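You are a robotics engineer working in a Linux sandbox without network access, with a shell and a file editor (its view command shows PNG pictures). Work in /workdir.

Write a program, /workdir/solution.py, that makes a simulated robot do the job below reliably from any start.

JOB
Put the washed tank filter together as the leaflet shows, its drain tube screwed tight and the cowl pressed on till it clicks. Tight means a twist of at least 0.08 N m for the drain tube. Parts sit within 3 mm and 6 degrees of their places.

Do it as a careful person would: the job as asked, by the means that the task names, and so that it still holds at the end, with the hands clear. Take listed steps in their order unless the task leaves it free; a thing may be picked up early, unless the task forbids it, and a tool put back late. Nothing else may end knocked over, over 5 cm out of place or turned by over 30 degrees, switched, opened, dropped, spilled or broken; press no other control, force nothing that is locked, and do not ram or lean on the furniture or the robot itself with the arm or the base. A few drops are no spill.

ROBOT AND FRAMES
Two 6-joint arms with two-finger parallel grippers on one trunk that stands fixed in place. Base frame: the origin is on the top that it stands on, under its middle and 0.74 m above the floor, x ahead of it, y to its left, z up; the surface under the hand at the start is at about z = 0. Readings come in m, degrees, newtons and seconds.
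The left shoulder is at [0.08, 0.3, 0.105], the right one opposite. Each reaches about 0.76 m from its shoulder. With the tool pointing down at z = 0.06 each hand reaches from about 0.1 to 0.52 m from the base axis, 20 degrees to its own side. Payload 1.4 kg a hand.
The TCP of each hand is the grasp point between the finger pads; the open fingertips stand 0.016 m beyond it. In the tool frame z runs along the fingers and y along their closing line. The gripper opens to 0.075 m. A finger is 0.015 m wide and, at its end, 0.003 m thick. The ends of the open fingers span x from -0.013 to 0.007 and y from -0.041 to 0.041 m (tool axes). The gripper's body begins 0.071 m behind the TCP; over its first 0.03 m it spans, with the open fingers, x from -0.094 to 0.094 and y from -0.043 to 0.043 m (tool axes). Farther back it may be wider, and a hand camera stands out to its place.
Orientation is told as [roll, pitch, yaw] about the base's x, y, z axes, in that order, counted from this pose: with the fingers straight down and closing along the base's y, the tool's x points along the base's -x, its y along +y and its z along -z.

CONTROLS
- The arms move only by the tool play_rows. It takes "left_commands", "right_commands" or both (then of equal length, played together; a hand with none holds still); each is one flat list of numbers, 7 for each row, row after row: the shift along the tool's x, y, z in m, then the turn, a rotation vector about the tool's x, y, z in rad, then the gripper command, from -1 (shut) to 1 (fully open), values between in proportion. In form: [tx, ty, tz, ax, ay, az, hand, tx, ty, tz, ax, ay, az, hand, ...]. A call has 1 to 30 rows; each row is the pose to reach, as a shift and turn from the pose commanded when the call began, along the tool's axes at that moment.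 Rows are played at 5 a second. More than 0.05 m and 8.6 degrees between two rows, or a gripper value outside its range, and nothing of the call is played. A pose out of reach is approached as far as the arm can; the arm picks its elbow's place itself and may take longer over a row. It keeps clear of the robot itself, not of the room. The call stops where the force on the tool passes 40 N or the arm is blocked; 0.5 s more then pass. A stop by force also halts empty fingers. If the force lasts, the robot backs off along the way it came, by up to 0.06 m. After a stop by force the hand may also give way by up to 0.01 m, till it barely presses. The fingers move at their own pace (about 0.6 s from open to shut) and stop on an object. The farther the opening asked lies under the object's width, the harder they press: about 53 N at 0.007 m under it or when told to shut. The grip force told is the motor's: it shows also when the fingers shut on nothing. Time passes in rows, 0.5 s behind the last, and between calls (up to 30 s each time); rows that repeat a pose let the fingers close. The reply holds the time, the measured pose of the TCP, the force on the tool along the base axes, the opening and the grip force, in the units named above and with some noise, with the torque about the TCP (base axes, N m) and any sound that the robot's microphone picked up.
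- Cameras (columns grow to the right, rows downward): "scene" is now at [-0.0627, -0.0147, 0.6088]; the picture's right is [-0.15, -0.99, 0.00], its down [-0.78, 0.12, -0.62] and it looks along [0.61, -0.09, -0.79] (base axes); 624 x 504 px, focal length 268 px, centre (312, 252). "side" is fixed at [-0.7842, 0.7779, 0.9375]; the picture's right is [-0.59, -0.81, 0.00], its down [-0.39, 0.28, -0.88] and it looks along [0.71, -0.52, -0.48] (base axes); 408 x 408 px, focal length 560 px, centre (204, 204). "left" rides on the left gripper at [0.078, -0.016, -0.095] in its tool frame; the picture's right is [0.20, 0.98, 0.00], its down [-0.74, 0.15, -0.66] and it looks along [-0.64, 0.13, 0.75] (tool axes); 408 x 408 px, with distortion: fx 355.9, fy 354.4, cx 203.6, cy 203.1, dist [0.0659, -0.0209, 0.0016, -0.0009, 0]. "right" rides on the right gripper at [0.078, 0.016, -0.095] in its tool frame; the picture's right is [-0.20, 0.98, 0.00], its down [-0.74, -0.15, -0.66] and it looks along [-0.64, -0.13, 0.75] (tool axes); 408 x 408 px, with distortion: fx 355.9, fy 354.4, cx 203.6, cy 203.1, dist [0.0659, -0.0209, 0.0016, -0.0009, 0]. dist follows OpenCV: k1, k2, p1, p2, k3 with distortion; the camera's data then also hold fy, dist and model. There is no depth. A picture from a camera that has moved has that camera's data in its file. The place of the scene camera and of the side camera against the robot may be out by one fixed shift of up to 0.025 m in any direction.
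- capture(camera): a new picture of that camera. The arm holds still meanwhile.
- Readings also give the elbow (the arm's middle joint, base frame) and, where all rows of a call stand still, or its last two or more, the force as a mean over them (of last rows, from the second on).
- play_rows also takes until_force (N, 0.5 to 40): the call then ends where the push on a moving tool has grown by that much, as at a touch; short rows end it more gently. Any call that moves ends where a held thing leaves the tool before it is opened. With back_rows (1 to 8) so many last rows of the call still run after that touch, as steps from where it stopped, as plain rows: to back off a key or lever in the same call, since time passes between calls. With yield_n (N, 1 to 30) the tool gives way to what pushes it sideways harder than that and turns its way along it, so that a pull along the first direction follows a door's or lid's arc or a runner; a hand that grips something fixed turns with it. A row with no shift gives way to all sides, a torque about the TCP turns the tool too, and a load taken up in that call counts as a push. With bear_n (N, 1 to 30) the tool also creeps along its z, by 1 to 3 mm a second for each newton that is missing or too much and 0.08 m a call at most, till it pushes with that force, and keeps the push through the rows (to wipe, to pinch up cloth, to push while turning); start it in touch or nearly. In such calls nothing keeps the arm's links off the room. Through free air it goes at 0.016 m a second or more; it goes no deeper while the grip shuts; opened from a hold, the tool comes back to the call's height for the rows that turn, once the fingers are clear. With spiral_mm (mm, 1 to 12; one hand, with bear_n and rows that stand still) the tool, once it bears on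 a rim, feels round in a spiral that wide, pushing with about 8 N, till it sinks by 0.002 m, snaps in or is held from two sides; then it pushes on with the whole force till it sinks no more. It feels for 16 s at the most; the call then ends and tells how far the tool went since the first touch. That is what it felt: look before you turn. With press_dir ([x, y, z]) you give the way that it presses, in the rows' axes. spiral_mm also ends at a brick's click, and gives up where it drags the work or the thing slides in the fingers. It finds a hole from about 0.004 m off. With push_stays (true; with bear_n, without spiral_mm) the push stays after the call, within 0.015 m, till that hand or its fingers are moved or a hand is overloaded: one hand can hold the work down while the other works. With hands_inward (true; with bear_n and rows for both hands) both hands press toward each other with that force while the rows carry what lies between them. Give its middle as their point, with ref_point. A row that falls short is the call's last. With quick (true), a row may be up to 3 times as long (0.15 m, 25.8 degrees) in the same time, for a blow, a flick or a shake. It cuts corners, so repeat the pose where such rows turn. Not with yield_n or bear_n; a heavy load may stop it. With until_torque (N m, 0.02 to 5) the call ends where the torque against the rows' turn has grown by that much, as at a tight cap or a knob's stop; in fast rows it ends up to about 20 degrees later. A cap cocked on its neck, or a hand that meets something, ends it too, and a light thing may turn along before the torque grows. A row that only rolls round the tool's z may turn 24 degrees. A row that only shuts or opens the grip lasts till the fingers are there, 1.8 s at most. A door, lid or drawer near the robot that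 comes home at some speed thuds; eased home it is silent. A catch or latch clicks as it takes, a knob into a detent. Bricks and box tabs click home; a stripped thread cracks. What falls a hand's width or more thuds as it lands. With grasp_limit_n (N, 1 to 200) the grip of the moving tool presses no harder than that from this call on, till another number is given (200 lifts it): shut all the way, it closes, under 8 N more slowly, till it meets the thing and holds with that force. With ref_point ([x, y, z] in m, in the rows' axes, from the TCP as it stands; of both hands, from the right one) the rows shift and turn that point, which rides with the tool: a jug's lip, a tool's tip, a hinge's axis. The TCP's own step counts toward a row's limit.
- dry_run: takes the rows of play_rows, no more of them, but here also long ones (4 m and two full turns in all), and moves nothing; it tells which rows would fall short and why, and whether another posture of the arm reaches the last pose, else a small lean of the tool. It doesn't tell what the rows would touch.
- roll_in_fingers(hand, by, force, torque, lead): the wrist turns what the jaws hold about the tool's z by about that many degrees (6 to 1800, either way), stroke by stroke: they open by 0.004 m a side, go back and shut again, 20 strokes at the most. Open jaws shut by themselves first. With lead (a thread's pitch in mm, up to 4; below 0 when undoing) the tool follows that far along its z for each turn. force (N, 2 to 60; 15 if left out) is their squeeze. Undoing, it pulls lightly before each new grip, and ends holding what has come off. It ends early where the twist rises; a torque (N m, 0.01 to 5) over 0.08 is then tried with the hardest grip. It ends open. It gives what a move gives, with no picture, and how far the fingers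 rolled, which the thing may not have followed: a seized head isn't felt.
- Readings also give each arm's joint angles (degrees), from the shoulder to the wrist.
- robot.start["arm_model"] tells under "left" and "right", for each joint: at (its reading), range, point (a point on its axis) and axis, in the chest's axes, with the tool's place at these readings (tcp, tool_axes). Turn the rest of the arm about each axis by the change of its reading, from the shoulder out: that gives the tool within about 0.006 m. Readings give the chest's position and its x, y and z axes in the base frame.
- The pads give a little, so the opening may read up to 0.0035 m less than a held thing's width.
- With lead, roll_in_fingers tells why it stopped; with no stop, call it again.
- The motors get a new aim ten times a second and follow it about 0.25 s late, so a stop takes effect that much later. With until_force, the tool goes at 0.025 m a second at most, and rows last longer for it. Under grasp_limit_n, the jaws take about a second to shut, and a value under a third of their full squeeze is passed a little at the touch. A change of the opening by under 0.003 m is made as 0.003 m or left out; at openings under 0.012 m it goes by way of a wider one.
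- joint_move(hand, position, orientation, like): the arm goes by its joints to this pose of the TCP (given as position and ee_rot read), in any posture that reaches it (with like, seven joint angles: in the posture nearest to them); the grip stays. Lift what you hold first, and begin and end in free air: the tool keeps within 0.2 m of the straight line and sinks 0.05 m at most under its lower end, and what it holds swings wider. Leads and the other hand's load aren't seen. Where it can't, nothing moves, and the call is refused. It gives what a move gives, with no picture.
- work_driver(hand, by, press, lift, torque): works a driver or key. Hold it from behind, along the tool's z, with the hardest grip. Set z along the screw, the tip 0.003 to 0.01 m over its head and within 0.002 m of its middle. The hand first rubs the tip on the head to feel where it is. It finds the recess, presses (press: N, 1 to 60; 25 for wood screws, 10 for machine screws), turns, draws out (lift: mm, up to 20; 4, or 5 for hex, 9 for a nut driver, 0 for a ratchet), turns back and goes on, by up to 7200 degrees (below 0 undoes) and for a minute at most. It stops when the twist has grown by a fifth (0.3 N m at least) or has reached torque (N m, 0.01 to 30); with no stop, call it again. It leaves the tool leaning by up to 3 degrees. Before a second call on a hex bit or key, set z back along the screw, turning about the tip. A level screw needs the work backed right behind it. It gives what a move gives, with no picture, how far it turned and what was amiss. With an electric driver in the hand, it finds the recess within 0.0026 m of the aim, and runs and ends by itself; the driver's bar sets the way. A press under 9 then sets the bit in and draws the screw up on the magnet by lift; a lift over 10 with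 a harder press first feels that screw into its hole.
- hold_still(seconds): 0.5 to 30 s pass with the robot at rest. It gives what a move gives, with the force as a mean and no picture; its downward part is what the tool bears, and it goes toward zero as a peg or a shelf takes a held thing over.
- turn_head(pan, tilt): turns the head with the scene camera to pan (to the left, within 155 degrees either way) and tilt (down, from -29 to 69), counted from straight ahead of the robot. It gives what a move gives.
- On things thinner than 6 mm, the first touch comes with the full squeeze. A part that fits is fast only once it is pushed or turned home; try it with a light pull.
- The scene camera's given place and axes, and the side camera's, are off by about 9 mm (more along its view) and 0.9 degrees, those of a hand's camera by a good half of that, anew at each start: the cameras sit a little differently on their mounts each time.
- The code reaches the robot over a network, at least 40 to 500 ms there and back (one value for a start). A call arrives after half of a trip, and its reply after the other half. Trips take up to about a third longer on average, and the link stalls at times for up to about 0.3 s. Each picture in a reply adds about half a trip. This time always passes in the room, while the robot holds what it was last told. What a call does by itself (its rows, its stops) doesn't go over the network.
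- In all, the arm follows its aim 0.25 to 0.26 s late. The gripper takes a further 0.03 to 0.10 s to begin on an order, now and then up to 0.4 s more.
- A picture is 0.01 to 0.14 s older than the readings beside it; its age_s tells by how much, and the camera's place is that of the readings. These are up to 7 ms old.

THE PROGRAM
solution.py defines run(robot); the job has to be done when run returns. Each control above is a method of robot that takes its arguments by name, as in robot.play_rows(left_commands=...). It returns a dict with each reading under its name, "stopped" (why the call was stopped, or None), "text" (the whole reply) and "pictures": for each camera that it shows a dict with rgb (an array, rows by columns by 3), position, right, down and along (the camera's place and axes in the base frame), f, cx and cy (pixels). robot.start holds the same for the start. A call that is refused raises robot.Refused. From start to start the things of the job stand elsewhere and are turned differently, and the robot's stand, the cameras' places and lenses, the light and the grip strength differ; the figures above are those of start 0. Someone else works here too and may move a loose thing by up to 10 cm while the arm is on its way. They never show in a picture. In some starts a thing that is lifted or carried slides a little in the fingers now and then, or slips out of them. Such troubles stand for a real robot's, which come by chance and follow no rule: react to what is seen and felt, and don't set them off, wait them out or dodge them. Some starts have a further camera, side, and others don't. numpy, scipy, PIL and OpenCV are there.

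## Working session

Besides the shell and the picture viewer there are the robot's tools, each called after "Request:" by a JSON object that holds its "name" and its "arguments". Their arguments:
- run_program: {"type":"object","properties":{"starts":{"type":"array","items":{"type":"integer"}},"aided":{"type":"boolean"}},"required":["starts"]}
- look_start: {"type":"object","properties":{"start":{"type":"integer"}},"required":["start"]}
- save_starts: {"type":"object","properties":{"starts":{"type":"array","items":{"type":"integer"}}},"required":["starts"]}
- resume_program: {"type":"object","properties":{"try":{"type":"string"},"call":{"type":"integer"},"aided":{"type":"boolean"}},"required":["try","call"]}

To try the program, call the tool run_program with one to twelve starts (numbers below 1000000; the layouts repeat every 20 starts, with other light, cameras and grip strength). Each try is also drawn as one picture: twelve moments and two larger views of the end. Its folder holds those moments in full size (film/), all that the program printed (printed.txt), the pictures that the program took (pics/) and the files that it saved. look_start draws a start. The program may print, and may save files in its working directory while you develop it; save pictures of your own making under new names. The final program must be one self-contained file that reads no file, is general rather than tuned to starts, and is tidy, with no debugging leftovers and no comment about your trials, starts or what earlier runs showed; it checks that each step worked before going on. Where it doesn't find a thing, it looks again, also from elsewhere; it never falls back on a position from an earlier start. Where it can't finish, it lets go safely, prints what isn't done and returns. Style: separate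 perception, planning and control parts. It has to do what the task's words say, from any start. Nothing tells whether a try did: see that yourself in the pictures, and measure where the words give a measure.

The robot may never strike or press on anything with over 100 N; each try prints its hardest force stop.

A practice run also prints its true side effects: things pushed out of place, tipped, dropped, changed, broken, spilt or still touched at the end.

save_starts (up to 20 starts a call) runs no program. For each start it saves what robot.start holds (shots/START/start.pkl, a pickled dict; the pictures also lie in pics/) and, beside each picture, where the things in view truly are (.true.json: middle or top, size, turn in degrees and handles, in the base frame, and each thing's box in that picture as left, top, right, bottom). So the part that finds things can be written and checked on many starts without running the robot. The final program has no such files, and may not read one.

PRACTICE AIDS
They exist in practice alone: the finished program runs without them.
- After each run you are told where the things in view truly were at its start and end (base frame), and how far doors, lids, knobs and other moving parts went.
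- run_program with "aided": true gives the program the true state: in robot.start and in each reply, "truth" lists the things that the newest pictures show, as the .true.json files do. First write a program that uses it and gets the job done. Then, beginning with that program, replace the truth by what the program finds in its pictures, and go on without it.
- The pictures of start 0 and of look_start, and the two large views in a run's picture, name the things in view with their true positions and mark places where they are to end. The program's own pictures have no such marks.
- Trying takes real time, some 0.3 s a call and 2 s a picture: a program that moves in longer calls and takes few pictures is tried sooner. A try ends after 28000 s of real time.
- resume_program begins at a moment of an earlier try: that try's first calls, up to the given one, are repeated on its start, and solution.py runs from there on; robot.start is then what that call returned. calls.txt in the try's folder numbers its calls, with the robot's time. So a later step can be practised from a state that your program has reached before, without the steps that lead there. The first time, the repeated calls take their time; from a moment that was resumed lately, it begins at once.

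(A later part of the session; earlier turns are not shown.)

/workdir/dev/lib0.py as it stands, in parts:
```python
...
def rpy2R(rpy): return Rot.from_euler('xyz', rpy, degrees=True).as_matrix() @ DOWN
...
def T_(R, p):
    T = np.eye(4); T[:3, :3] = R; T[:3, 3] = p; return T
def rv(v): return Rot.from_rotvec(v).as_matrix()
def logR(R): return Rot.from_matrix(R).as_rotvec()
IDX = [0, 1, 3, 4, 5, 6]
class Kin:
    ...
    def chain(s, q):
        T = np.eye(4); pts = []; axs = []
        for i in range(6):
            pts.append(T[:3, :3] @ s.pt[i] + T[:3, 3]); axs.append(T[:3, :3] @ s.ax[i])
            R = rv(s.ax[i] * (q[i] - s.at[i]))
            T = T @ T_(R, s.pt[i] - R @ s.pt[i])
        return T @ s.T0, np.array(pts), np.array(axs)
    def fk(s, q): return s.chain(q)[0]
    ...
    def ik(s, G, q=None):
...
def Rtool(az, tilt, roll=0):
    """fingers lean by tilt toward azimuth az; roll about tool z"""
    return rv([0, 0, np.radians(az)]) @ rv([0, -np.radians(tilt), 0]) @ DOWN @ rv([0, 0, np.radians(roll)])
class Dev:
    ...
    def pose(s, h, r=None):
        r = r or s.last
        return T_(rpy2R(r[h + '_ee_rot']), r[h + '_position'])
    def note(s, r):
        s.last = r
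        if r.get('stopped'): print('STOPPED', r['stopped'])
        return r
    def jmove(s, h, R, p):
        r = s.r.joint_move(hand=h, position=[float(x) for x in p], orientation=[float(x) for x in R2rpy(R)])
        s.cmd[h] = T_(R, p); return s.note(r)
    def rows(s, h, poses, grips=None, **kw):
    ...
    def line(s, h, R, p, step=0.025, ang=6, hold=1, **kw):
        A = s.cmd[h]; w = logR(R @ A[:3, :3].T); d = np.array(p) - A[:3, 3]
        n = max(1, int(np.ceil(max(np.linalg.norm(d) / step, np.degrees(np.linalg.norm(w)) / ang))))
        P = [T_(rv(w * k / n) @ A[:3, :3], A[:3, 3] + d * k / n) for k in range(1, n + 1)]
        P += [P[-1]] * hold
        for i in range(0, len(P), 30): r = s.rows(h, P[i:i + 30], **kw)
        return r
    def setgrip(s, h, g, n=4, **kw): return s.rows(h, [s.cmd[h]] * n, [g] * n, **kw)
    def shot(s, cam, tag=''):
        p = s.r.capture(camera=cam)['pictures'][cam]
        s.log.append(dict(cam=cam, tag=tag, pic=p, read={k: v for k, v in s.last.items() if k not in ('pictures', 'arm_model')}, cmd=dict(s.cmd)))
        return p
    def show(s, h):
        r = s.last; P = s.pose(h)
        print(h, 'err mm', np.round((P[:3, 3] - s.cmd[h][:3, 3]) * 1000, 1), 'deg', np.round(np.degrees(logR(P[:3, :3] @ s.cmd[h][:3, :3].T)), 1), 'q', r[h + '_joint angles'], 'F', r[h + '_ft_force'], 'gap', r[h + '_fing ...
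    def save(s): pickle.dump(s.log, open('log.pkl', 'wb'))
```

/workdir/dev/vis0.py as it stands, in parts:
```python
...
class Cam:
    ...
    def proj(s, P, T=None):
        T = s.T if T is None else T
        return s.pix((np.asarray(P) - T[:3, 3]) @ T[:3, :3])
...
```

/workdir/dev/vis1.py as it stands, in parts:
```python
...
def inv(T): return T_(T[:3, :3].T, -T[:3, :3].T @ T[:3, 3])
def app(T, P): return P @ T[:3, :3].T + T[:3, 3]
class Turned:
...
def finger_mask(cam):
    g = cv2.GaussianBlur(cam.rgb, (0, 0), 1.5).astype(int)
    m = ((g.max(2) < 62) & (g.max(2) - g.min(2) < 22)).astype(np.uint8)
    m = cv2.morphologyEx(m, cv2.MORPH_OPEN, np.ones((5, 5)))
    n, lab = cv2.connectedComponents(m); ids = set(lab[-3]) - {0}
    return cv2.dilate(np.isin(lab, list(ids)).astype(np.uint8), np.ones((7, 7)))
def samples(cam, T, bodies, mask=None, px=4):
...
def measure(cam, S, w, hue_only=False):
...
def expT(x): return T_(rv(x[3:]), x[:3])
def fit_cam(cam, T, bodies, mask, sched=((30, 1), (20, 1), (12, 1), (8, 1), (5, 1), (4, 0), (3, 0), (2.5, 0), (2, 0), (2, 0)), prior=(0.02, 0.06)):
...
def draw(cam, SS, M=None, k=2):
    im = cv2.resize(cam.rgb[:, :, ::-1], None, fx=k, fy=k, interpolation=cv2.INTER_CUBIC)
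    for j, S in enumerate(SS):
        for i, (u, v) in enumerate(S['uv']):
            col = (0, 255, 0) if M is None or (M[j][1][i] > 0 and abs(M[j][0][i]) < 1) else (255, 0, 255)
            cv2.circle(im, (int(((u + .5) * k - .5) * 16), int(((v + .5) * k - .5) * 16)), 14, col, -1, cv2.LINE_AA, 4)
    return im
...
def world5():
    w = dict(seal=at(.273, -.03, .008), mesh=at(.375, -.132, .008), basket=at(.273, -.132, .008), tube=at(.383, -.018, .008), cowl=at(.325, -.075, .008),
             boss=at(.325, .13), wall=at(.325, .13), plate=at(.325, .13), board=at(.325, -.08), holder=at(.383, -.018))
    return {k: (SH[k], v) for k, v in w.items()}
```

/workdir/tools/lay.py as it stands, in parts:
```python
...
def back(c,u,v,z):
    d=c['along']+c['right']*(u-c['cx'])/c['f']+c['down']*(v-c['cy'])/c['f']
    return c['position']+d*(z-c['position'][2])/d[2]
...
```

View /tmp/s.png

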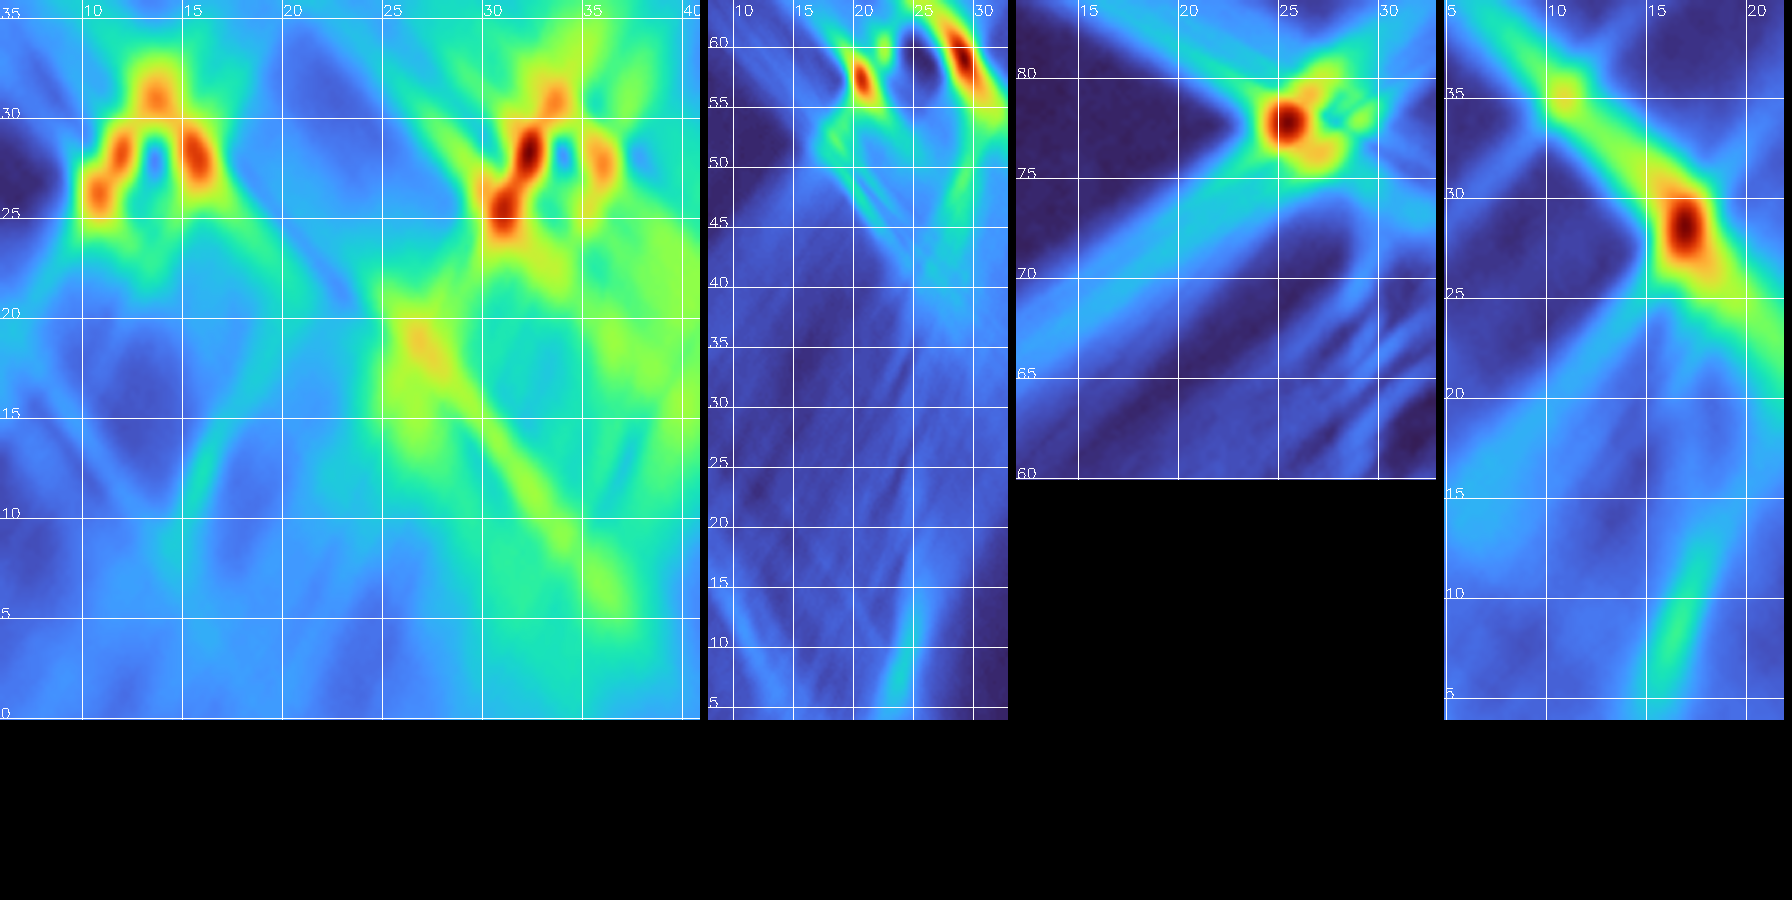

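```bash
cd /workdir; cat >> dev/vis1.py <<'E'
class Slab:
    def __init__(s, prof, hue=None): s.p = np.array(prof, float) * 1e-3; s.hue = hue; s.skip=()
    def hit(s, C, D):
        h = s.p[:, 0].min(); a = (np.array([-h, -h, 0]) - C) / D; b = (np.array([h, h, s.p[:, 1].max() - 3e-4]) - C) / D
        t0 = np.minimum(a, b).max(1); t1 = np.maximum(a, b).min(1)
        return np.where((t0 < t1) & (t0 > 0), t0, np.inf)
    def edges(s, C, step):
        out = []; h0 = s.p[:, 0].min(); u = np.arange(-h0 + .004, h0 - .004, step * 1.5)[:, None]
        for n in np.array([[1, 0, 0], [0, 1, 0], [-1, 0, 0], [0, -1, 0.]]):
            t = np.cross([0, 0, 1], n); el = np.arctan2(C[2] - s.p[:, 1], C @ n - s.p[:, 0]); k = el.argmax()
            i = k; h, z = s.p[i]
            out.append(np.c_[n * h + u * t + [0, 0, z], np.tile(np.r_[t, np.sin(el[k]) * n - np.cos(el[k]) * np.array([0, 0, 1]), 1, i], (len(u), 1))])
        return np.vstack(out)
SH = dict(
    seal=Turned([(17, 0), (29, 0), (29, 10), (17, 10)], 'red'),
    basket=Turned([(12, 0), (24, 0), (24.5, 41), (29, 41), (29, 51), (22.5, 51), (20.75, 49), (20.75, 4), (12, 4)], 'yellow', skip=(0, 2, 7)),
    mesh=Turned([(17, 0), (29, 0), (29, 70), (25.5, 70), (25.5, 3), (17, 3)], None, skip=(0, 4, 5)),
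    tube=Turned([(0, 0), (10, 0), (10, 96), (15, 101), (15, 128), (10, 128), (10, 138), (0, 138)], 'grey', skip=(2, 5)),
    cowl=Turned([(0, 0), (17, 0), (17, 20.5), (11, 26), (0, 26)], 'dark'),
    boss=Turned([(10.5, 8), (15.7, 8), (15.7, 28), (12, 28), (10.5, 26.3)], 'yellow'),
    wall=Turned([(30.7, 8), (36, 8), (36, 28), (32.25, 28), (30.7, 25.5)], None),
    holder=Turned([(11, 8), (15, 8), (15, 28), (11, 28)], None, skip=(0, 1)),
    plate=Slab([(64.5, 0), (65,7), (64, 8)]), board=Slab([(99.5, 0), (100,7), (99, 8)], 'blue'))
E
cat > tools/ba.py <<'E'
import sys; sys.path.insert(0,'dev')
from vis1 import *
np.seterr(all='ignore'); np.set_printoptions(precision=2,suppress=True,linewidth=170)
L=pickle.load(open('/tmp/L.pkl','rb')); W=world5()
C=[Cam(l['pic']) for l in L]; MK=[finger_mask(c) for c in C]
corr={'left':(np.array([.001,.008,.008]),np.radians([2.7,2.1,-.2]))}
for l,c,mk in zip(L,C,MK):
    if l['cam']=='left' and l['q'][0]<240:
        dp,dr=corr['left']; l['T']=fit_cam(c,T_(rv(dr)@c.T[:3,:3],c.T[:3,3]+dp),W,mk,prior=(.005,.01))[0]
off={};n=0
for k in SH: off[k]=n; n+=2*len(SH[k].p)+2
P0={k:SH[k].p.copy() for k in SH}; B0={k:W[k][1].copy() for k in SH}
for it in range(6):
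    H=np.zeros((n,n)); g=np.zeros(n); back=[]; cnt=np.zeros(n); stat={}
    for l,c,mk in zip(L,C,MK):
        T=l['T']; Js=[];Jc=[];rs=[];ws=[]
        for S in samples(c,T,W,mk):
            d,w=measure(c,S,3 if it<3 else 2); P=S['P'];nn=S['n']; E=S['E']; sh=S['sh']; o=off[S['name']]
            f=lambda P,T:(c.proj(P,T)*nn).sum(1); f0=f(P,T)
            e=E[:,:3]*[1,1,0]
            if isinstance(sh,Slab): e=np.cross(E[:,3:6],[0,0,1])
            e/=np.linalg.norm(e,axis=1)[:,None]
            dr=(f(P+e*1e-6,T)-f0)/1e-6; dz=(f(P+[0,0,1e-6],T)-f0)/1e-6
            J=np.zeros((len(P),n)); k=np.arange(len(P)); i=E[:,10].astype(int); fl=i>=100; i=i%100; i2=(i+1)%len(sh.p)
            a=np.where(fl,(E[:,2]-sh.p[i,1])/(sh.p[i2,1]-sh.p[i,1]+1e-12),0)
            J[k,o+2*i]+=dr*(1-a);J[k,o+2*i+1]+=dz*(1-a);J[k,o+2*i2]+=dr*a;J[k,o+2*i2+1]+=dz*a
            for j in range(2): J[:,o+2*len(sh.p)+j]=(f(P+np.eye(3)[j]*1e-6,T)-f0)/1e-6
            Js.append(J); Jc.append(np.array([(f(P,T@expT(x*1e-6))-f0)/1e-6 for x in np.eye(6)]).T); rs.append(-d); ws.append(w/(1+(d/.5)**2)/4)
            for idn in set(E[:,10].astype(int)):
                m=E[:,10]==idn; stat.setdefault((S['name'],idn),[]).append(np.c_[d[m],w[m]])
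        Js=np.vstack(Js);Jc=np.vstack(Jc);r=np.concatenate(rs);w=np.concatenate(ws)
        A=Jc.T@(Jc*w[:,None])+np.diag([1e4]*3+[1e3]*3);Bm=Jc.T@(Js*w[:,None]);gc=Jc.T@(w*r); Ai=np.linalg.inv(A)
        H+=Js.T@(Js*w[:,None])-Bm.T@Ai@Bm; g+=Js.T@(w*r)-Bm.T@Ai@gc; back.append((Ai,Bm,gc)); l['cov']=Ai
    x0=np.concatenate([np.r_[(SH[k].p-P0[k]).ravel(),W[k][1][:2,3]-B0[k][:2,3]] for k in SH]); pr=np.concatenate([np.r_[np.full(2*len(SH[k].p),.0007),[.00003]*2] for k in SH])
    for k,i in (('seal',2),('basket',4),('mesh',2),('tube',6),('boss',2),('wall',2)): pr[off[k]+2*i+1]=3e-5
    dx=-np.linalg.solve(H+np.diag(pr**-2),g+x0/pr**2)
    for k in SH: m=len(SH[k].p); SH[k].p+=dx[off[k]:off[k]+2*m].reshape(m,2); W[k][1][:2,3]+=dx[off[k]+2*m:off[k]+2*m+2]
    for l,(Ai,Bm,gc) in zip(L,back): l['T']=l['T']@expT(-Ai@(gc+Bm@dx))
for k in SH: print(k,[tuple(float(x) for x in np.round(p*1e3,2)) for p in SH[k].p],(W[k][1][:2,3]-B0[k][:2,3])*1e3)
print(' | '.join(f"{k[0]}{k[1]} n={len(v)} ok={np.mean((v[:,1]>0)&(abs(v[:,0])<.7)):.2f} w={v[:,1].mean():.2f}" for k,v in sorted((k,np.vstack(v)) for k,v in stat.items())))
pickle.dump(L,open('/tmp/L2.pkl','wb'))
ims=[]
for i in (3,45,51,54,57,72):
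    SS=samples(C[i],L[i]['T'],W,MK[i]); ims.append(draw(C[i],SS,[measure(C[i],S,2) for S in SS],1.6))
cv2.imwrite('/tmp/s.png',np.vstack([np.hstack(ims[:3]),np.hstack(ims[3:])]))
E
time python3 tools/ba.py
```

```text
seal [(17.7, 1.23), (28.7, 0.8), (28.93, 10.01), (17.07, 8.91)] [-0.01 -0.02]
basket [(12.0, 0.0), (24.35, 1.23), (24.6, 41.0), (29.19, 40.86), (29.22, 51.01), (22.66, 51.67), (20.67, 49.44), (20.75, 4.0), (10.89, 3.17)] [ 0.01 -0.  ]
mesh [(17.0, 0.0), (29.14, 0.49), (29.2, 69.99), (25.33, 69.54), (25.5, 3.0), (17.0, 3.0)] [-0.  0.]
tube [(0.0, 0.0), (10.02, 0.0), (9.79, 95.83), (15.18, 98.75), (15.1, 126.6), (9.77, 128.01), (10.13, 137.99), (0.0, 138.0)] [-0.01 -0.  ]
cowl [(0.0, 0.0), (16.6, 0.57), (16.82, 20.16), (10.92, 26.47), (0.0, 26.0)] [ 0. -0.]
boss [(10.5, 8.0), (15.41, 8.41), (15.83, 27.99), (11.82, 28.56), (10.68, 26.28)] [-0.   -0.02]
wall [(30.7, 8.0), (35.93, 8.0), (35.8, 27.99), (32.09, 28.55), (30.74, 25.54)] [-0.01 -0.01]
holder [(11.0, 8.0), (15.89, 8.0), (15.9, 27.67), (11.83, 28.51)] [-0. -0.]
plate [(63.79, -0.91), (64.68, 9.88), (64.0, 8.0)] [0.02 0.05]
board [(99.78, 1.62), (99.98, 7.05), (98.52, 8.49)] [-0.  0.]
basket1 n=810 ok=0.99 w=0.99 | basket3 n=1067 ok=0.92 w=0.97 | basket4 n=2820 ok=0.94 w=0.98 | basket5 n=2259 ok=0.86 w=0.81 | basket6 n=1894 ok=0.99 w=1.00 | basket8 n=180 ok=0.94 w=0.94 | basket101 n=462 ok=0.92 w=1.00 | basket103 n=269 ok=0.99 w=1.00 | board0 n=2606 ok=1.00 w=1.00 | board1 n=1943 ok=1.00 w=1.00 | board2 n=1245 ok=1.00 w=1.00 | boss1 n=225 ok=0.25 w=0.51 | boss2 n=1641 ok=0.84 w=0.97 | boss3 n=1228 ok=0.86 w=0.90 | boss4 n=788 ok=0.81 w=0.93 | boss101 n=600 ok=0.74 w=0.95 | cowl1 n=664 ok=0.97 w=0.96 | cowl2 n=1557 ok=0.90 w=0.91 | cowl3 n=1239 ok=0.65 w=0.56 | cowl101 n=641 ok=0.89 w=0.92 | cowl102 n=188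 ok=0.87 w=0.99 | holder2 n=1263 ok=0.80 w=0.78 | holder3 n=696 ok=0.98 w=0.98 | holder101 n=614 ok=0.75 w=0.61 | mesh1 n=1125 ok=0.61 w=0.46 | mesh2 n=1751 ok=0.77 w=0.92 | mesh3 n=1273 ok=0.87 w=1.00 | mesh101 n=1616 ok=0.73 w=0.78 | plate0 n=1798 ok=0.62 w=0.84 | plate1 n=3130 ok=0.63 w=0.90 | seal0 n=982 ok=0.92 w=0.95 | seal1 n=1666 ok=0.98 w=0.99 | seal2 n=3731 ok=1.00 w=1.00 | seal3 n=2198 ok=0.96 w=1.00 | seal101 n=323 ok=0.80 w=0.97 | tube3 n=390 ok=0.83 w=0.95 | tube4 n=331 ok=0.84 w=0.83 | tube6 n=209 ok=0.56 w=0.97 | tube101 n=1846 ok=0.94 w=0.97 | tube102 n=54 ok=0.63 w=0.94 | tube103 n=343 ok=0.95 w=0.96 | tube105 n=66 ok=0.95 w=0.95 | wall2 n=3791 ok=0.76 w=0.92 | wall3 n=3414 ok=0.90 w=0.91 | wall4 n=2389 ok=0.75 w=0.95 | wall101 n=642 ok=0.62 w=0.71
real	0m16.858s
user	0m29.463s
sys	0m0.351s
```

View /tmp/s.png

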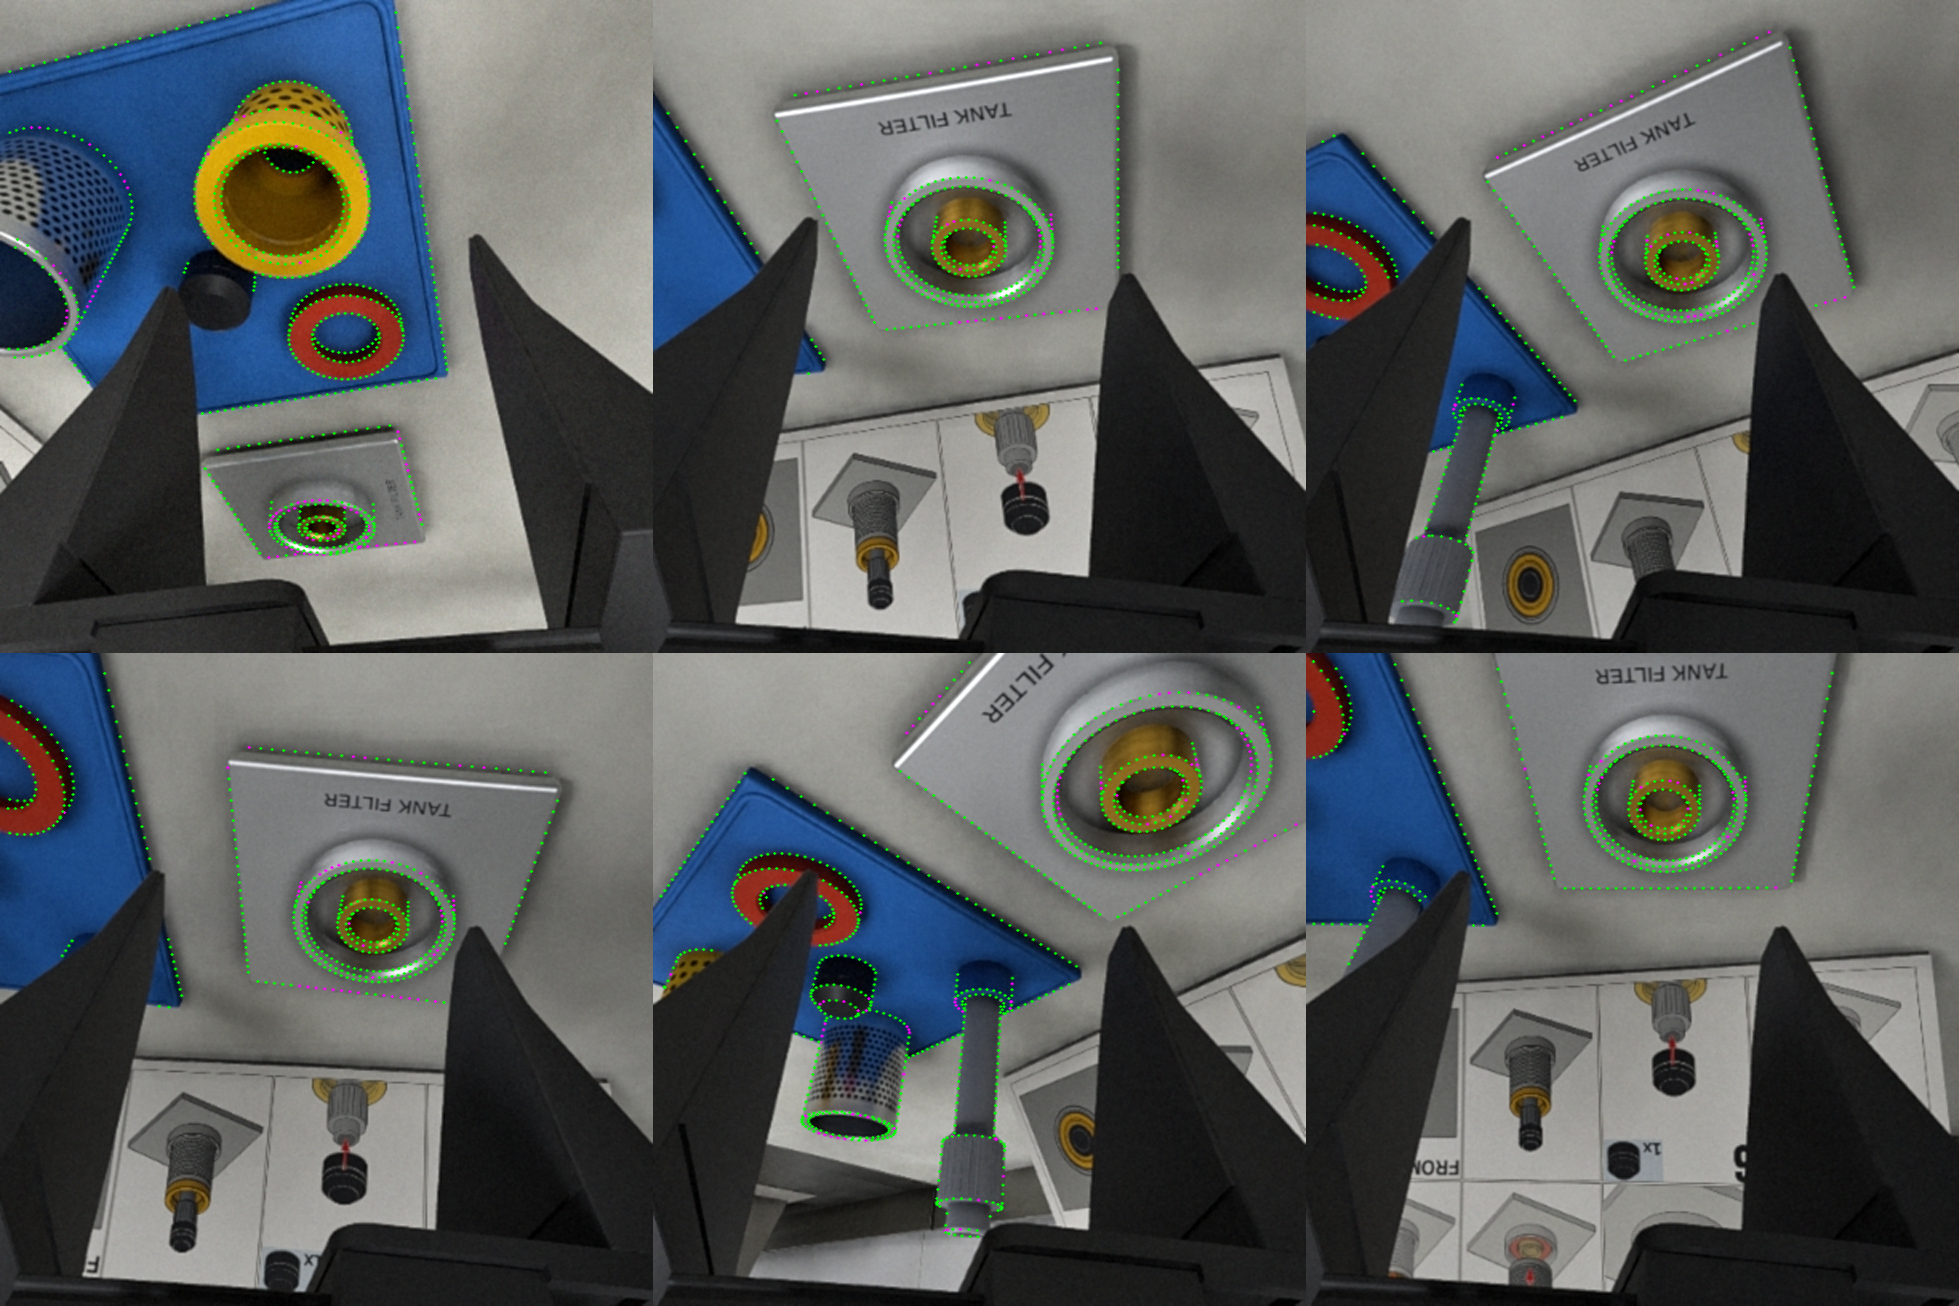

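```bash
cd /workdir
cp /tmp/L2.pkl dev/cal5.pkl
cat > tools/armfit.py <<'E'
import sys; sys.path.insert(0,'dev')
from vis1 import *
from scipy.optimize import least_squares
np.set_printoptions(precision=2,suppress=True,linewidth=170)
st=pickle.load(open('shots/5/start.pkl','rb')); L=pickle.load(open('dev/cal5.pkl','rb'))
def vec(T): return np.r_[T[:3,3],logR(T[:3,:3])]
for h in ('right','left'):
    K=Kin(st,h); D=[l for l in L if l['cam']==h]
    Ms=np.array([vec(inv(T_(rpy2R(l['read'][h+'_ee_rot']),l['read'][h+'_position']))@Cam(l['pic']).T) for l in D]); M=expT(Ms.mean(0)); print(h,'mount',Ms.mean(0)*1e3,Ms.std(0)*1e3)
    Q=np.array([K.ik(Cam(l['pic']).T@inv(M),np.radians(l['read'][h+'_joint angles'])[IDX])[0] for l in D])
    print('ik-read',np.degrees(Q-np.array([np.radians(l['read'][h+'_joint angles'])[IDX] for l in D])).std(0))
    # gravity torque features
    def grav(q):
        T,p,a=K.chain(q); ms=[(1.2,(p[1]+p[2])/2,2),(0.9,(p[2]+p[3])/2,3),(.45,p[4],4),(.4,p[5],5),(.7,app(T,np.array([-.04,0,-.1])),6)]
        return np.array([sum(a[j]@np.cross(c-p[j],[0,0,-9.81*m]) for m,c,n in ms if n>j) for j in range(6)])
    G=np.array([grav(q) for q in Q]); dq=np.vstack([np.zeros(6),np.diff(Q,axis=0)]); S=np.tanh(np.degrees(dq)/1.0)
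    print('grav mean',G.mean(0),'std',G.std(0))
    for name,use in (('offset',0),('+sag',1),('+backlash',2)):
        def res(x,raw=False):
            out=[]
            for l,q,g,s in zip(D,Q,G,S):
                dq=x[:6]+(use>0)*x[12:18]*g+(use>1)*x[18:24]*s
                T=K.fk(q+dq)@M@expT(x[6:12]); out.append(vec(M@inv(T)@l['T']@inv(M)))
            out=np.array(out)[1:]
            if raw: return out
            return np.r_[(out/([.001]*3+[.005]*3)).ravel(),x[:6]/.05,x[6:9]/.005,x[9:12]/.01,x[12:]/.05]
        o=least_squares(res,np.zeros(24),loss='soft_l1'); x=o.x; r=res(x,True)
        print(name,'tool-frame resid mm',r[:,:3].std(0)*1e3,'deg',np.degrees(r[:,3:].std(0)))
        print('   off',np.degrees(x[:6]),'HE',x[6:9]*1e3,np.degrees(x[9:12]),'sag',np.degrees(x[12:18]),'bl',np.degrees(x[18:]))
    # per-picture joint errors
    E=np.array([K.ik(l['T']@inv(M@expT(x[6:12])),q)[0]-q for l,q in zip(D,Q)])
    W,Hh=300,260; im=np.full((3*Hh,6*W,3),255,np.uint8)
    for j in range(6):
        for row,X in enumerate((G[:,j],np.clip(np.degrees(dq[:,j]),-10,10),Q[:,j])):
            e=np.degrees(E[:,j]); X=(X-X.min())/(np.ptp(X)+1e-9)
            for a,b,s in zip(X,e-np.median(e),S[:,j]): cv2.circle(im,(int(j*W+15+a*(W-30)),int(row*Hh+Hh/2-b*60)),3,(0,0,255) if s>0 else (255,0,0),-1)
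            cv2.rectangle(im,(j*W,row*Hh),(j*W+W,row*Hh+Hh),(0,0,0))
    cv2.imwrite(f'/tmp/{h}.png',im)
cv2.imwrite('/tmp/s.png',np.vstack([cv2.imread('/tmp/right.png'),cv2.imread('/tmp/left.png')]))
E
time python3 tools/armfit.py
```

```text
right mount [  78.1    16.78  -94.66 -514.68 -631.83 1690.22] [0.35 0.23 0.17 0.73 0.67 0.46]
ik-read [0.04 0.07 0.09 0.04 0.03 0.04]
grav mean [ 0.    5.43  5.36  0.43 -0.01  0.  ] std [0.   1.01 0.21 0.21 0.02 0.  ]
offset tool-frame resid mm [0.66 0.94 0.59] deg [0.11 0.12 0.15]
   off [-0.2   0.87 -0.2   0.05  0.63 -3.79] HE [  1.57  -0.17 -13.57] [0.25 0.42 0.11] sag [0. 0. 0. 0. 0. 0.] bl [0. 0. 0. 0. 0. 0.]
+sag tool-frame resid mm [0.55 0.95 0.46] deg [0.09 0.11 0.16]
   off [-0.16  0.74 -2.77  0.52  0.62 -3.76] HE [  1.38  -1.68 -11.67] [0.29 0.39 0.1 ] sag [-0.    0.01  0.4   0.12  1.32  0.09] bl [0. 0. 0. 0. 0. 0.]
+backlash tool-frame resid mm [0.38 0.55 0.43] deg [0.08 0.1  0.1 ]
   off [-0.11  0.48 -2.92  0.65  0.67 -3.71] HE [  1.33  -1.16 -10.47] [0.25 0.43 0.12] sag [ 0.    0.01  0.45  0.07  1.3  -0.38] bl [-0.19  0.01 -0.01 -0.03 -0.02 -0.  ]
left mount [  79.17  -15.84  -94.08 -598.88 -488.28 1303.76] [0.23 0.61 0.24 0.62 0.59 0.57]
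ik-read [0.12 0.06 0.07 0.05 0.04 0.11]
grav mean [ 0.    5.86  5.36  0.43 -0.    0.  ] std [0.   1.1  0.2  0.2  0.02 0.  ]
offset tool-frame resid mm [1.98 1.55 1.24] deg [0.24 0.18 0.15]
   off [-1.89  2.26 -1.62  2.81 -0.36 -2.23] HE [ 0.97  2.04 -8.75] [-0.    0.04  0.1 ] sag [0. 0. 0. 0. 0. 0.] bl [0. 0. 0. 0. 0. 0.]
+sag tool-frame resid mm [1.84 1.51 0.76] deg [0.22 0.22 0.15]
   off [-1.95  2.5  -6.32  3.58 -0.34 -2.28] HE [ 0.68 -0.35 -5.98] [0.01 0.01 0.08] sag [-0.   -0.05  0.74  0.06 -0.39  0.47] bl [0. 0. 0. 0. 0. 0.]
+backlash tool-frame resid mm [1.68 1.08 0.74] deg [0.21 0.23 0.12]
   off [-1.83  2.45 -5.28  2.85 -0.26 -2.2 ] HE [ 0.88  2.44 -7.98] [-0.05 -0.04  0.03] sag [-0.   -0.05  0.71  0.01  0.78 -0.13] bl [-0.2  -0.06 -0.08  0.05  0.01  0.01]
real	0m13.836s
user	0m13.932s
sys	0m0.064s
```

View /tmp/s.png

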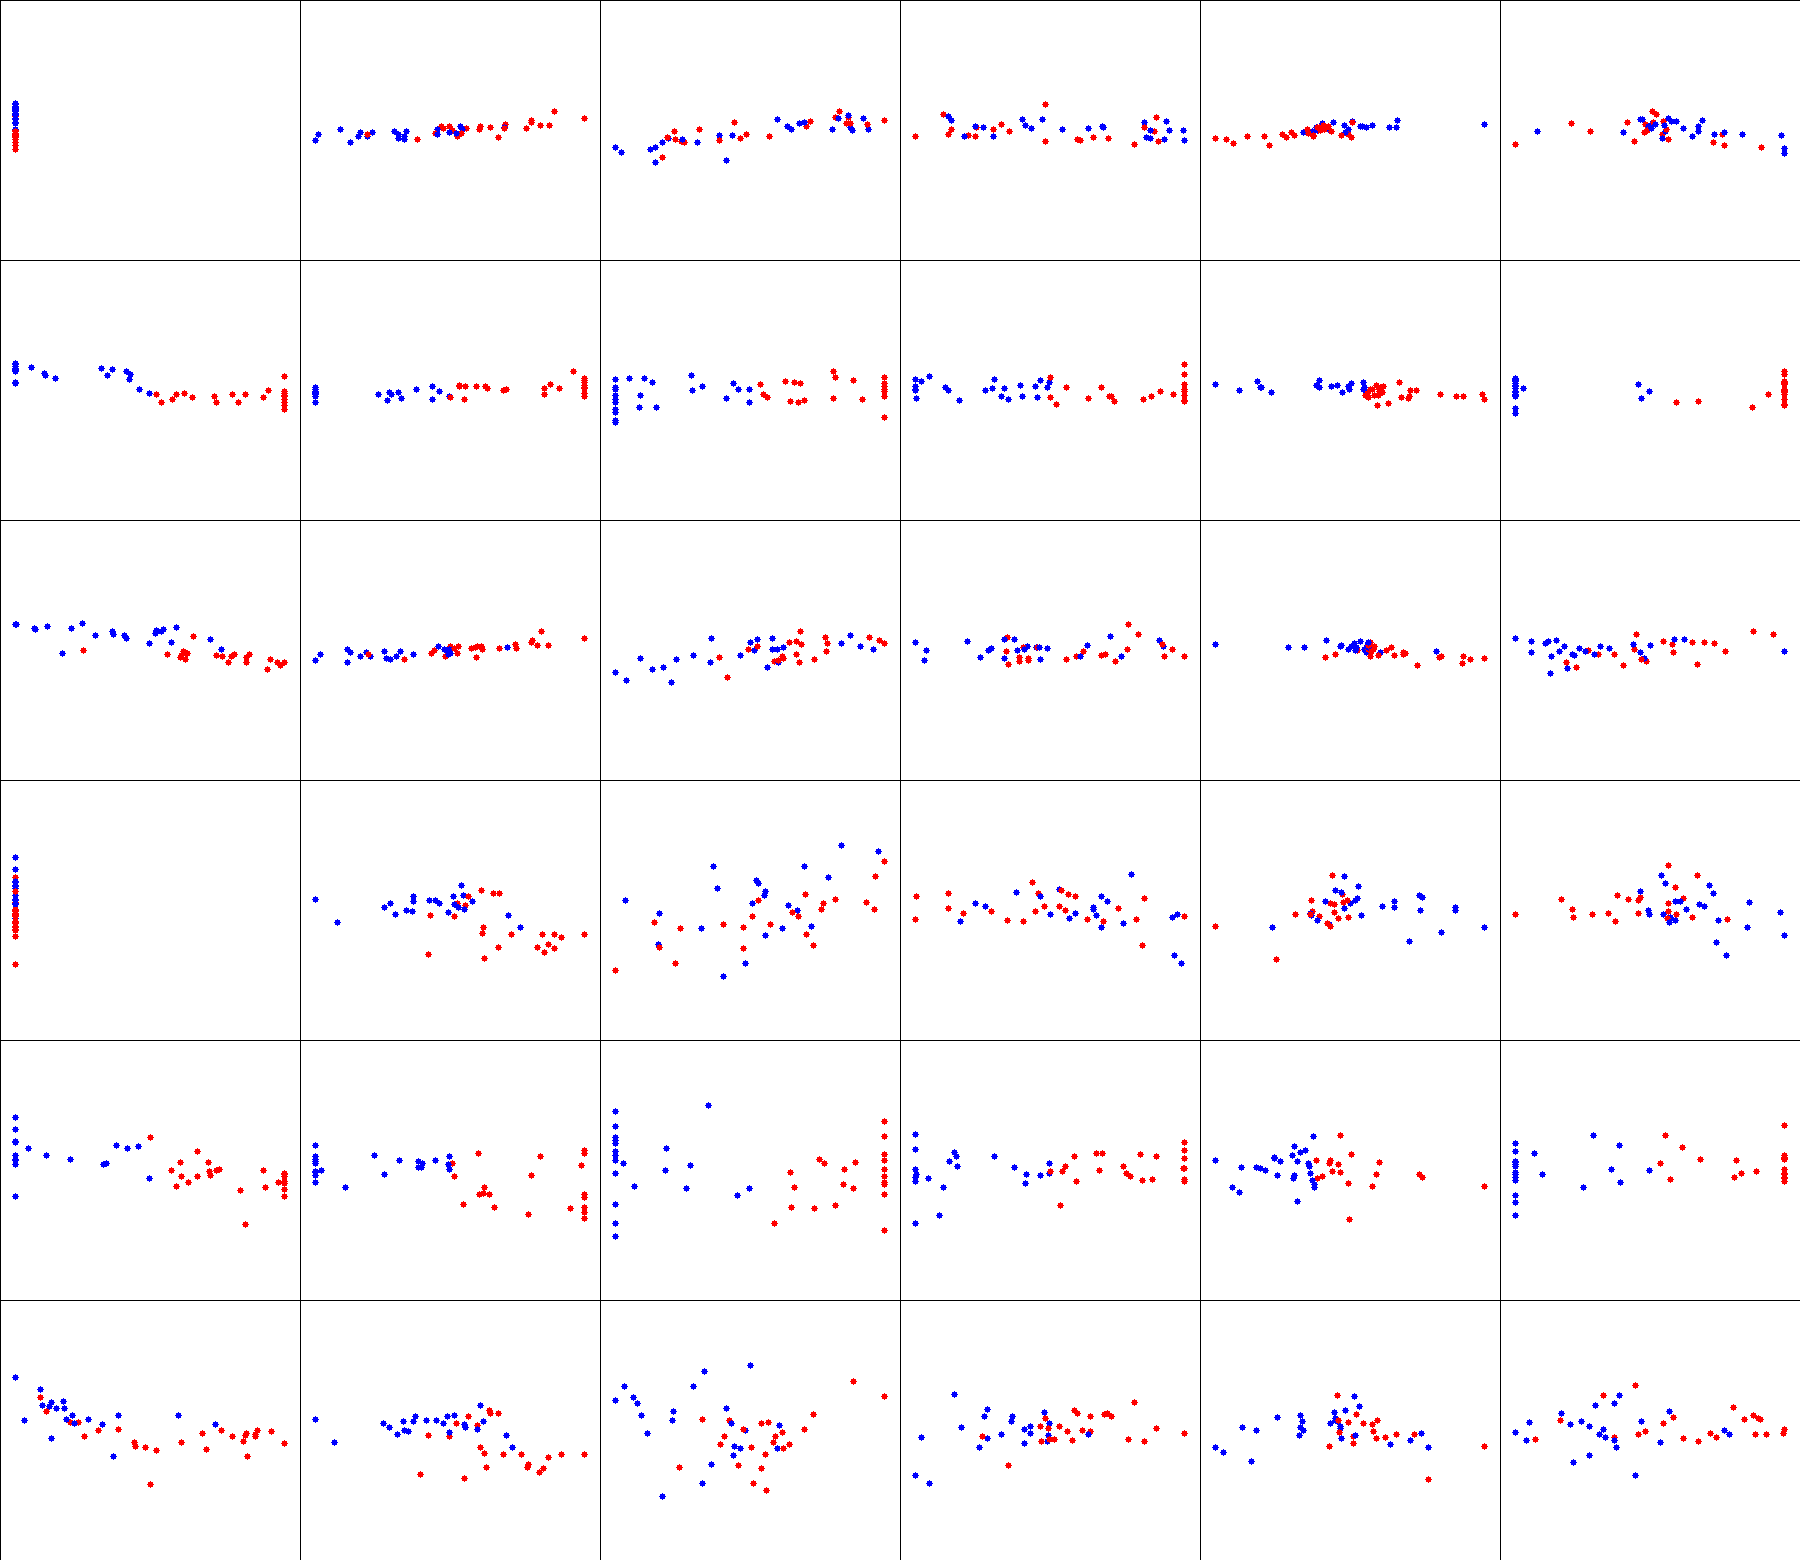

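```bash
cd /workdir
cat > dev/e3.py <<'E'
def run(robot):
    d = Dev(robot)
    R, L = 'right', 'left'
    d.jmove(L, Rtool(0, 10), (0.30, 0.3, 0.10)); d.jmove(R, Rtool(0, 10), (0.30, -0.3, 0.10))
    for h in (L, R):
        for g in (1, .6, .2, -.2, -.6, -1, 1):
            d.setgrip(h, g); d.shot(h, 'finger')
    h = L; Rt = Rtool(-10, 20); p = np.array([.32, .26, .12])
    d.line(h, Rt, p, hold=0); d.show(h)
    for k in range(3): d.rows(h, [d.cmd[h]] * 3); d.show(h)
    print('down 50'); p = p - [0, 0, .05]; d.line(h, Rt, p, hold=0); d.show(h)
    for k in range(2): d.rows(h, [d.cmd[h]] * 3); d.show(h)
    d.note(robot.hold_still(seconds=2)); d.show(h)
    for ax in range(3):
        for s in (1, 1, 1, -1, -1, -1, -1):
            a = d.pose(h)[:3, 3]; p = p + np.eye(3)[ax] * s * .001; d.line(h, Rt, p, hold=1); print('step', ax, s, np.round((d.pose(h)[:3, 3] - a) * 1e3, 1), end=' '); d.show(h)
    print('slow down 30'); p = p - [0, 0, .03]; d.line(h, Rt, p, step=.003, hold=0); d.show(h)
    d.setgrip(h, -1)
    r = d.line(h, Rt, p - [0, 0, .04], step=.003, hold=0, until_force=4); d.show(h); print(r['text']); print(list(r))
    d.cmd[h] = d.pose(h)
    for k in range(4):
        r = d.line(h, Rt, d.cmd[h][:3, 3] - [0, 0, .003], hold=3); d.show(h); print(r['left_position'], r.get('left_mean force'))
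    r = d.line(h, Rt, d.cmd[h][:3, 3] + [0, 0, .05], hold=3); d.show(h)
    d.save()
E
cat dev/lib0.py dev/e3.py > solution.py
```

```text
(no output)
```

Request:
{"name": "run_program", "arguments": {"starts": [5]}}

```text
start 5: the program ran to its end; ended at 73 s after 67 calls; force stops 0; side effects: none; picture: runs/007_start5/film.png
truly, at the start (base frame, m): sump seal middle [0.273, -0.03, 0.013], turned 90.0 degrees; mesh filter middle [0.375, -0.132, 0.043], turned 90.0 degrees; crumb basket middle [0.273, -0.132, 0.034], turned 90.0 degrees; drain tube middle [0.383, -0.018, 0.077], turned 90.0 degrees; tube cowl middle [0.325, -0.075, 0.021], turned 90.0 degrees; filter sump middle [0.325, 0.13, 0.014], turned -90.0 degrees; blue filter board middle [0.325, -0.08, 0.014], turned -90.0 degrees; leaflet middle [0.573, 0.089, 0.133], turned -83.0 degrees; amber water glass middle [0.348, -0.584, 0.041], turned 90.0 degrees; wash jet middle [0.326, 0.6, 0.023], turned 90.0 degrees; wash jet middle [0.264, 0.6, 0.023], turned 90.0 degrees; blue jet board middle [0.295, 0.63, 0.01], turned -90.0 degrees; wash jet middle [0.202, 0.6, 0.023], turned 90.0 degrees; wash jet middle [0.326, 0.66, 0.023], turned 90.0 degrees; green water glass middle [0.152, -0.584, 0.044], turned 90.0 degrees; drive jet middle [0.264, 0.66, 0.023], turned 90.0 degrees
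truly, at the end (base frame, m): 
9 (left hand): the force on the tool changed by as much as was asked; the commanded pose now lies on the row's line, as far along as the tool got
left err mm [ 0.8  0.5 22.8] deg [-0.1 -0.4 -0. ] q [8.8, -6.3, 0.0, 134.6, 31.2, 89.6, -1.1] F [-1.2, 0.0, -1.2] gap 0.0 37.1
clock: 65.8
left_position: [0.3198, 0.2595, 0.0218]
left_ee_rot: [0.0, -20.4, -10.0]
left_ft_force: [-1.2, 0.0, -1.2]
left_wrist_torque: [0.03, 0.0, 0.03]
left_finger_gap: 0.0
left_grip_force: 37.1
left_joint angles: [8.8, -6.3, 0.0, 134.6, 31.2, 89.6, -1.1]
left_elbow: [0.051, 0.3011, 0.3669]
right_position: [0.3003, -0.2996, 0.0997]
right_ee_rot: [0.2, -10.0, 0.0]
right_ft_force: [-0.3, 0.7, 0.0]
right_wrist_torque: [0.0, -0.02, -0.02]
right_finger_gap: 0.0749
right_grip_force: 0.1
right_joint angles: [-0.1, -6.4, 0.0, 115.5, 60.9, 89.8, 0.0]
right_elbow: [0.0509, -0.2998, 0.3669]
left joints allow a turn about the tool's z of: [120.0, -120.0]
chest position: [-0.0, -0.0002, 0.1051]
chest axes: [[1.0, 0.0, 0.0], [0.0, 1.0, 0.0], [0.0, 0.0, 1.0]]
head pan, tilt: [14.1, 46.9]
stopped in row 9 (left hand): the force on the tool changed by as much as was asked; the commanded pose now lies on the row's line, as far along as the tool got
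['stopped', 'text', 'clock', 'left_position', 'left_ee_rot', 'left_ft_force', 'left_wrist_torque', 'left_finger_gap', 'left_grip_force', 'left_joint angles', 'left_elbow', 'right_position', 'right_ee_rot', 'right_ft_force', 'right_wrist_torque', 'right_finger_gap', 'right_grip_force', 'right_joint angles', 'right_elbow', "left joints allow a turn about the tool's z of", 'chest position', 'chest axes', 'head pan, tilt', 'stopped in row 9 (left hand)', 'pictures']
left err mm [-0.1 -0.5  2.7] deg [-0.1 -0.3 -0.1] q [8.9, -6.2, 0.0, 134.6, 31.2, 89.6, -1.1] F [-2.7, 0.9, 2.3] gap 0.0 36.4
[0.3197, 0.259, 0.0215] [-2.63, 0.42, 2.16]
left err mm [-0.2 -1.1  5.5] deg [-0.1 -0.3 -0.2] q [9.0, -6.2, 0.0, 134.7, 31.2, 89.6, -1.1] F [-2.3, 1.4, 4.4] gap 0.0 36.6
[0.3196, 0.2584, 0.0213] [-2.93, 1.29, 5.08]
left err mm [-0.2 -0.9  8.3] deg [-0.1 -0.3 -0.1] q [9.0, -6.2, 0.0, 134.7, 31.2, 89.6, -1.1] F [-2.0, 0.6, 7.6] gap 0.0 36.6
[0.3196, 0.2586, 0.0211] [-2.2, 0.47, 7.75]
left err mm [-0.2 -0.9 11.1] deg [-0.1 -0.3 -0.1] q [9.0, -6.1, 0.0, 134.7, 31.1, 89.6, -1.1] F [-3.0, 1.3, 10.8] gap 0.0 36.4
[0.3196, 0.2586, 0.0209] [-2.93, 0.97, 10.43]
left err mm [-1.2 -0.1 -2.9] deg [ 0.1  0.7 -0. ] q [8.8, -8.6, 0.0, 127.9, 41.4, 89.6, -1.1] F [-0.2, -0.6, -1.9] gap 0.0 36.8
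```

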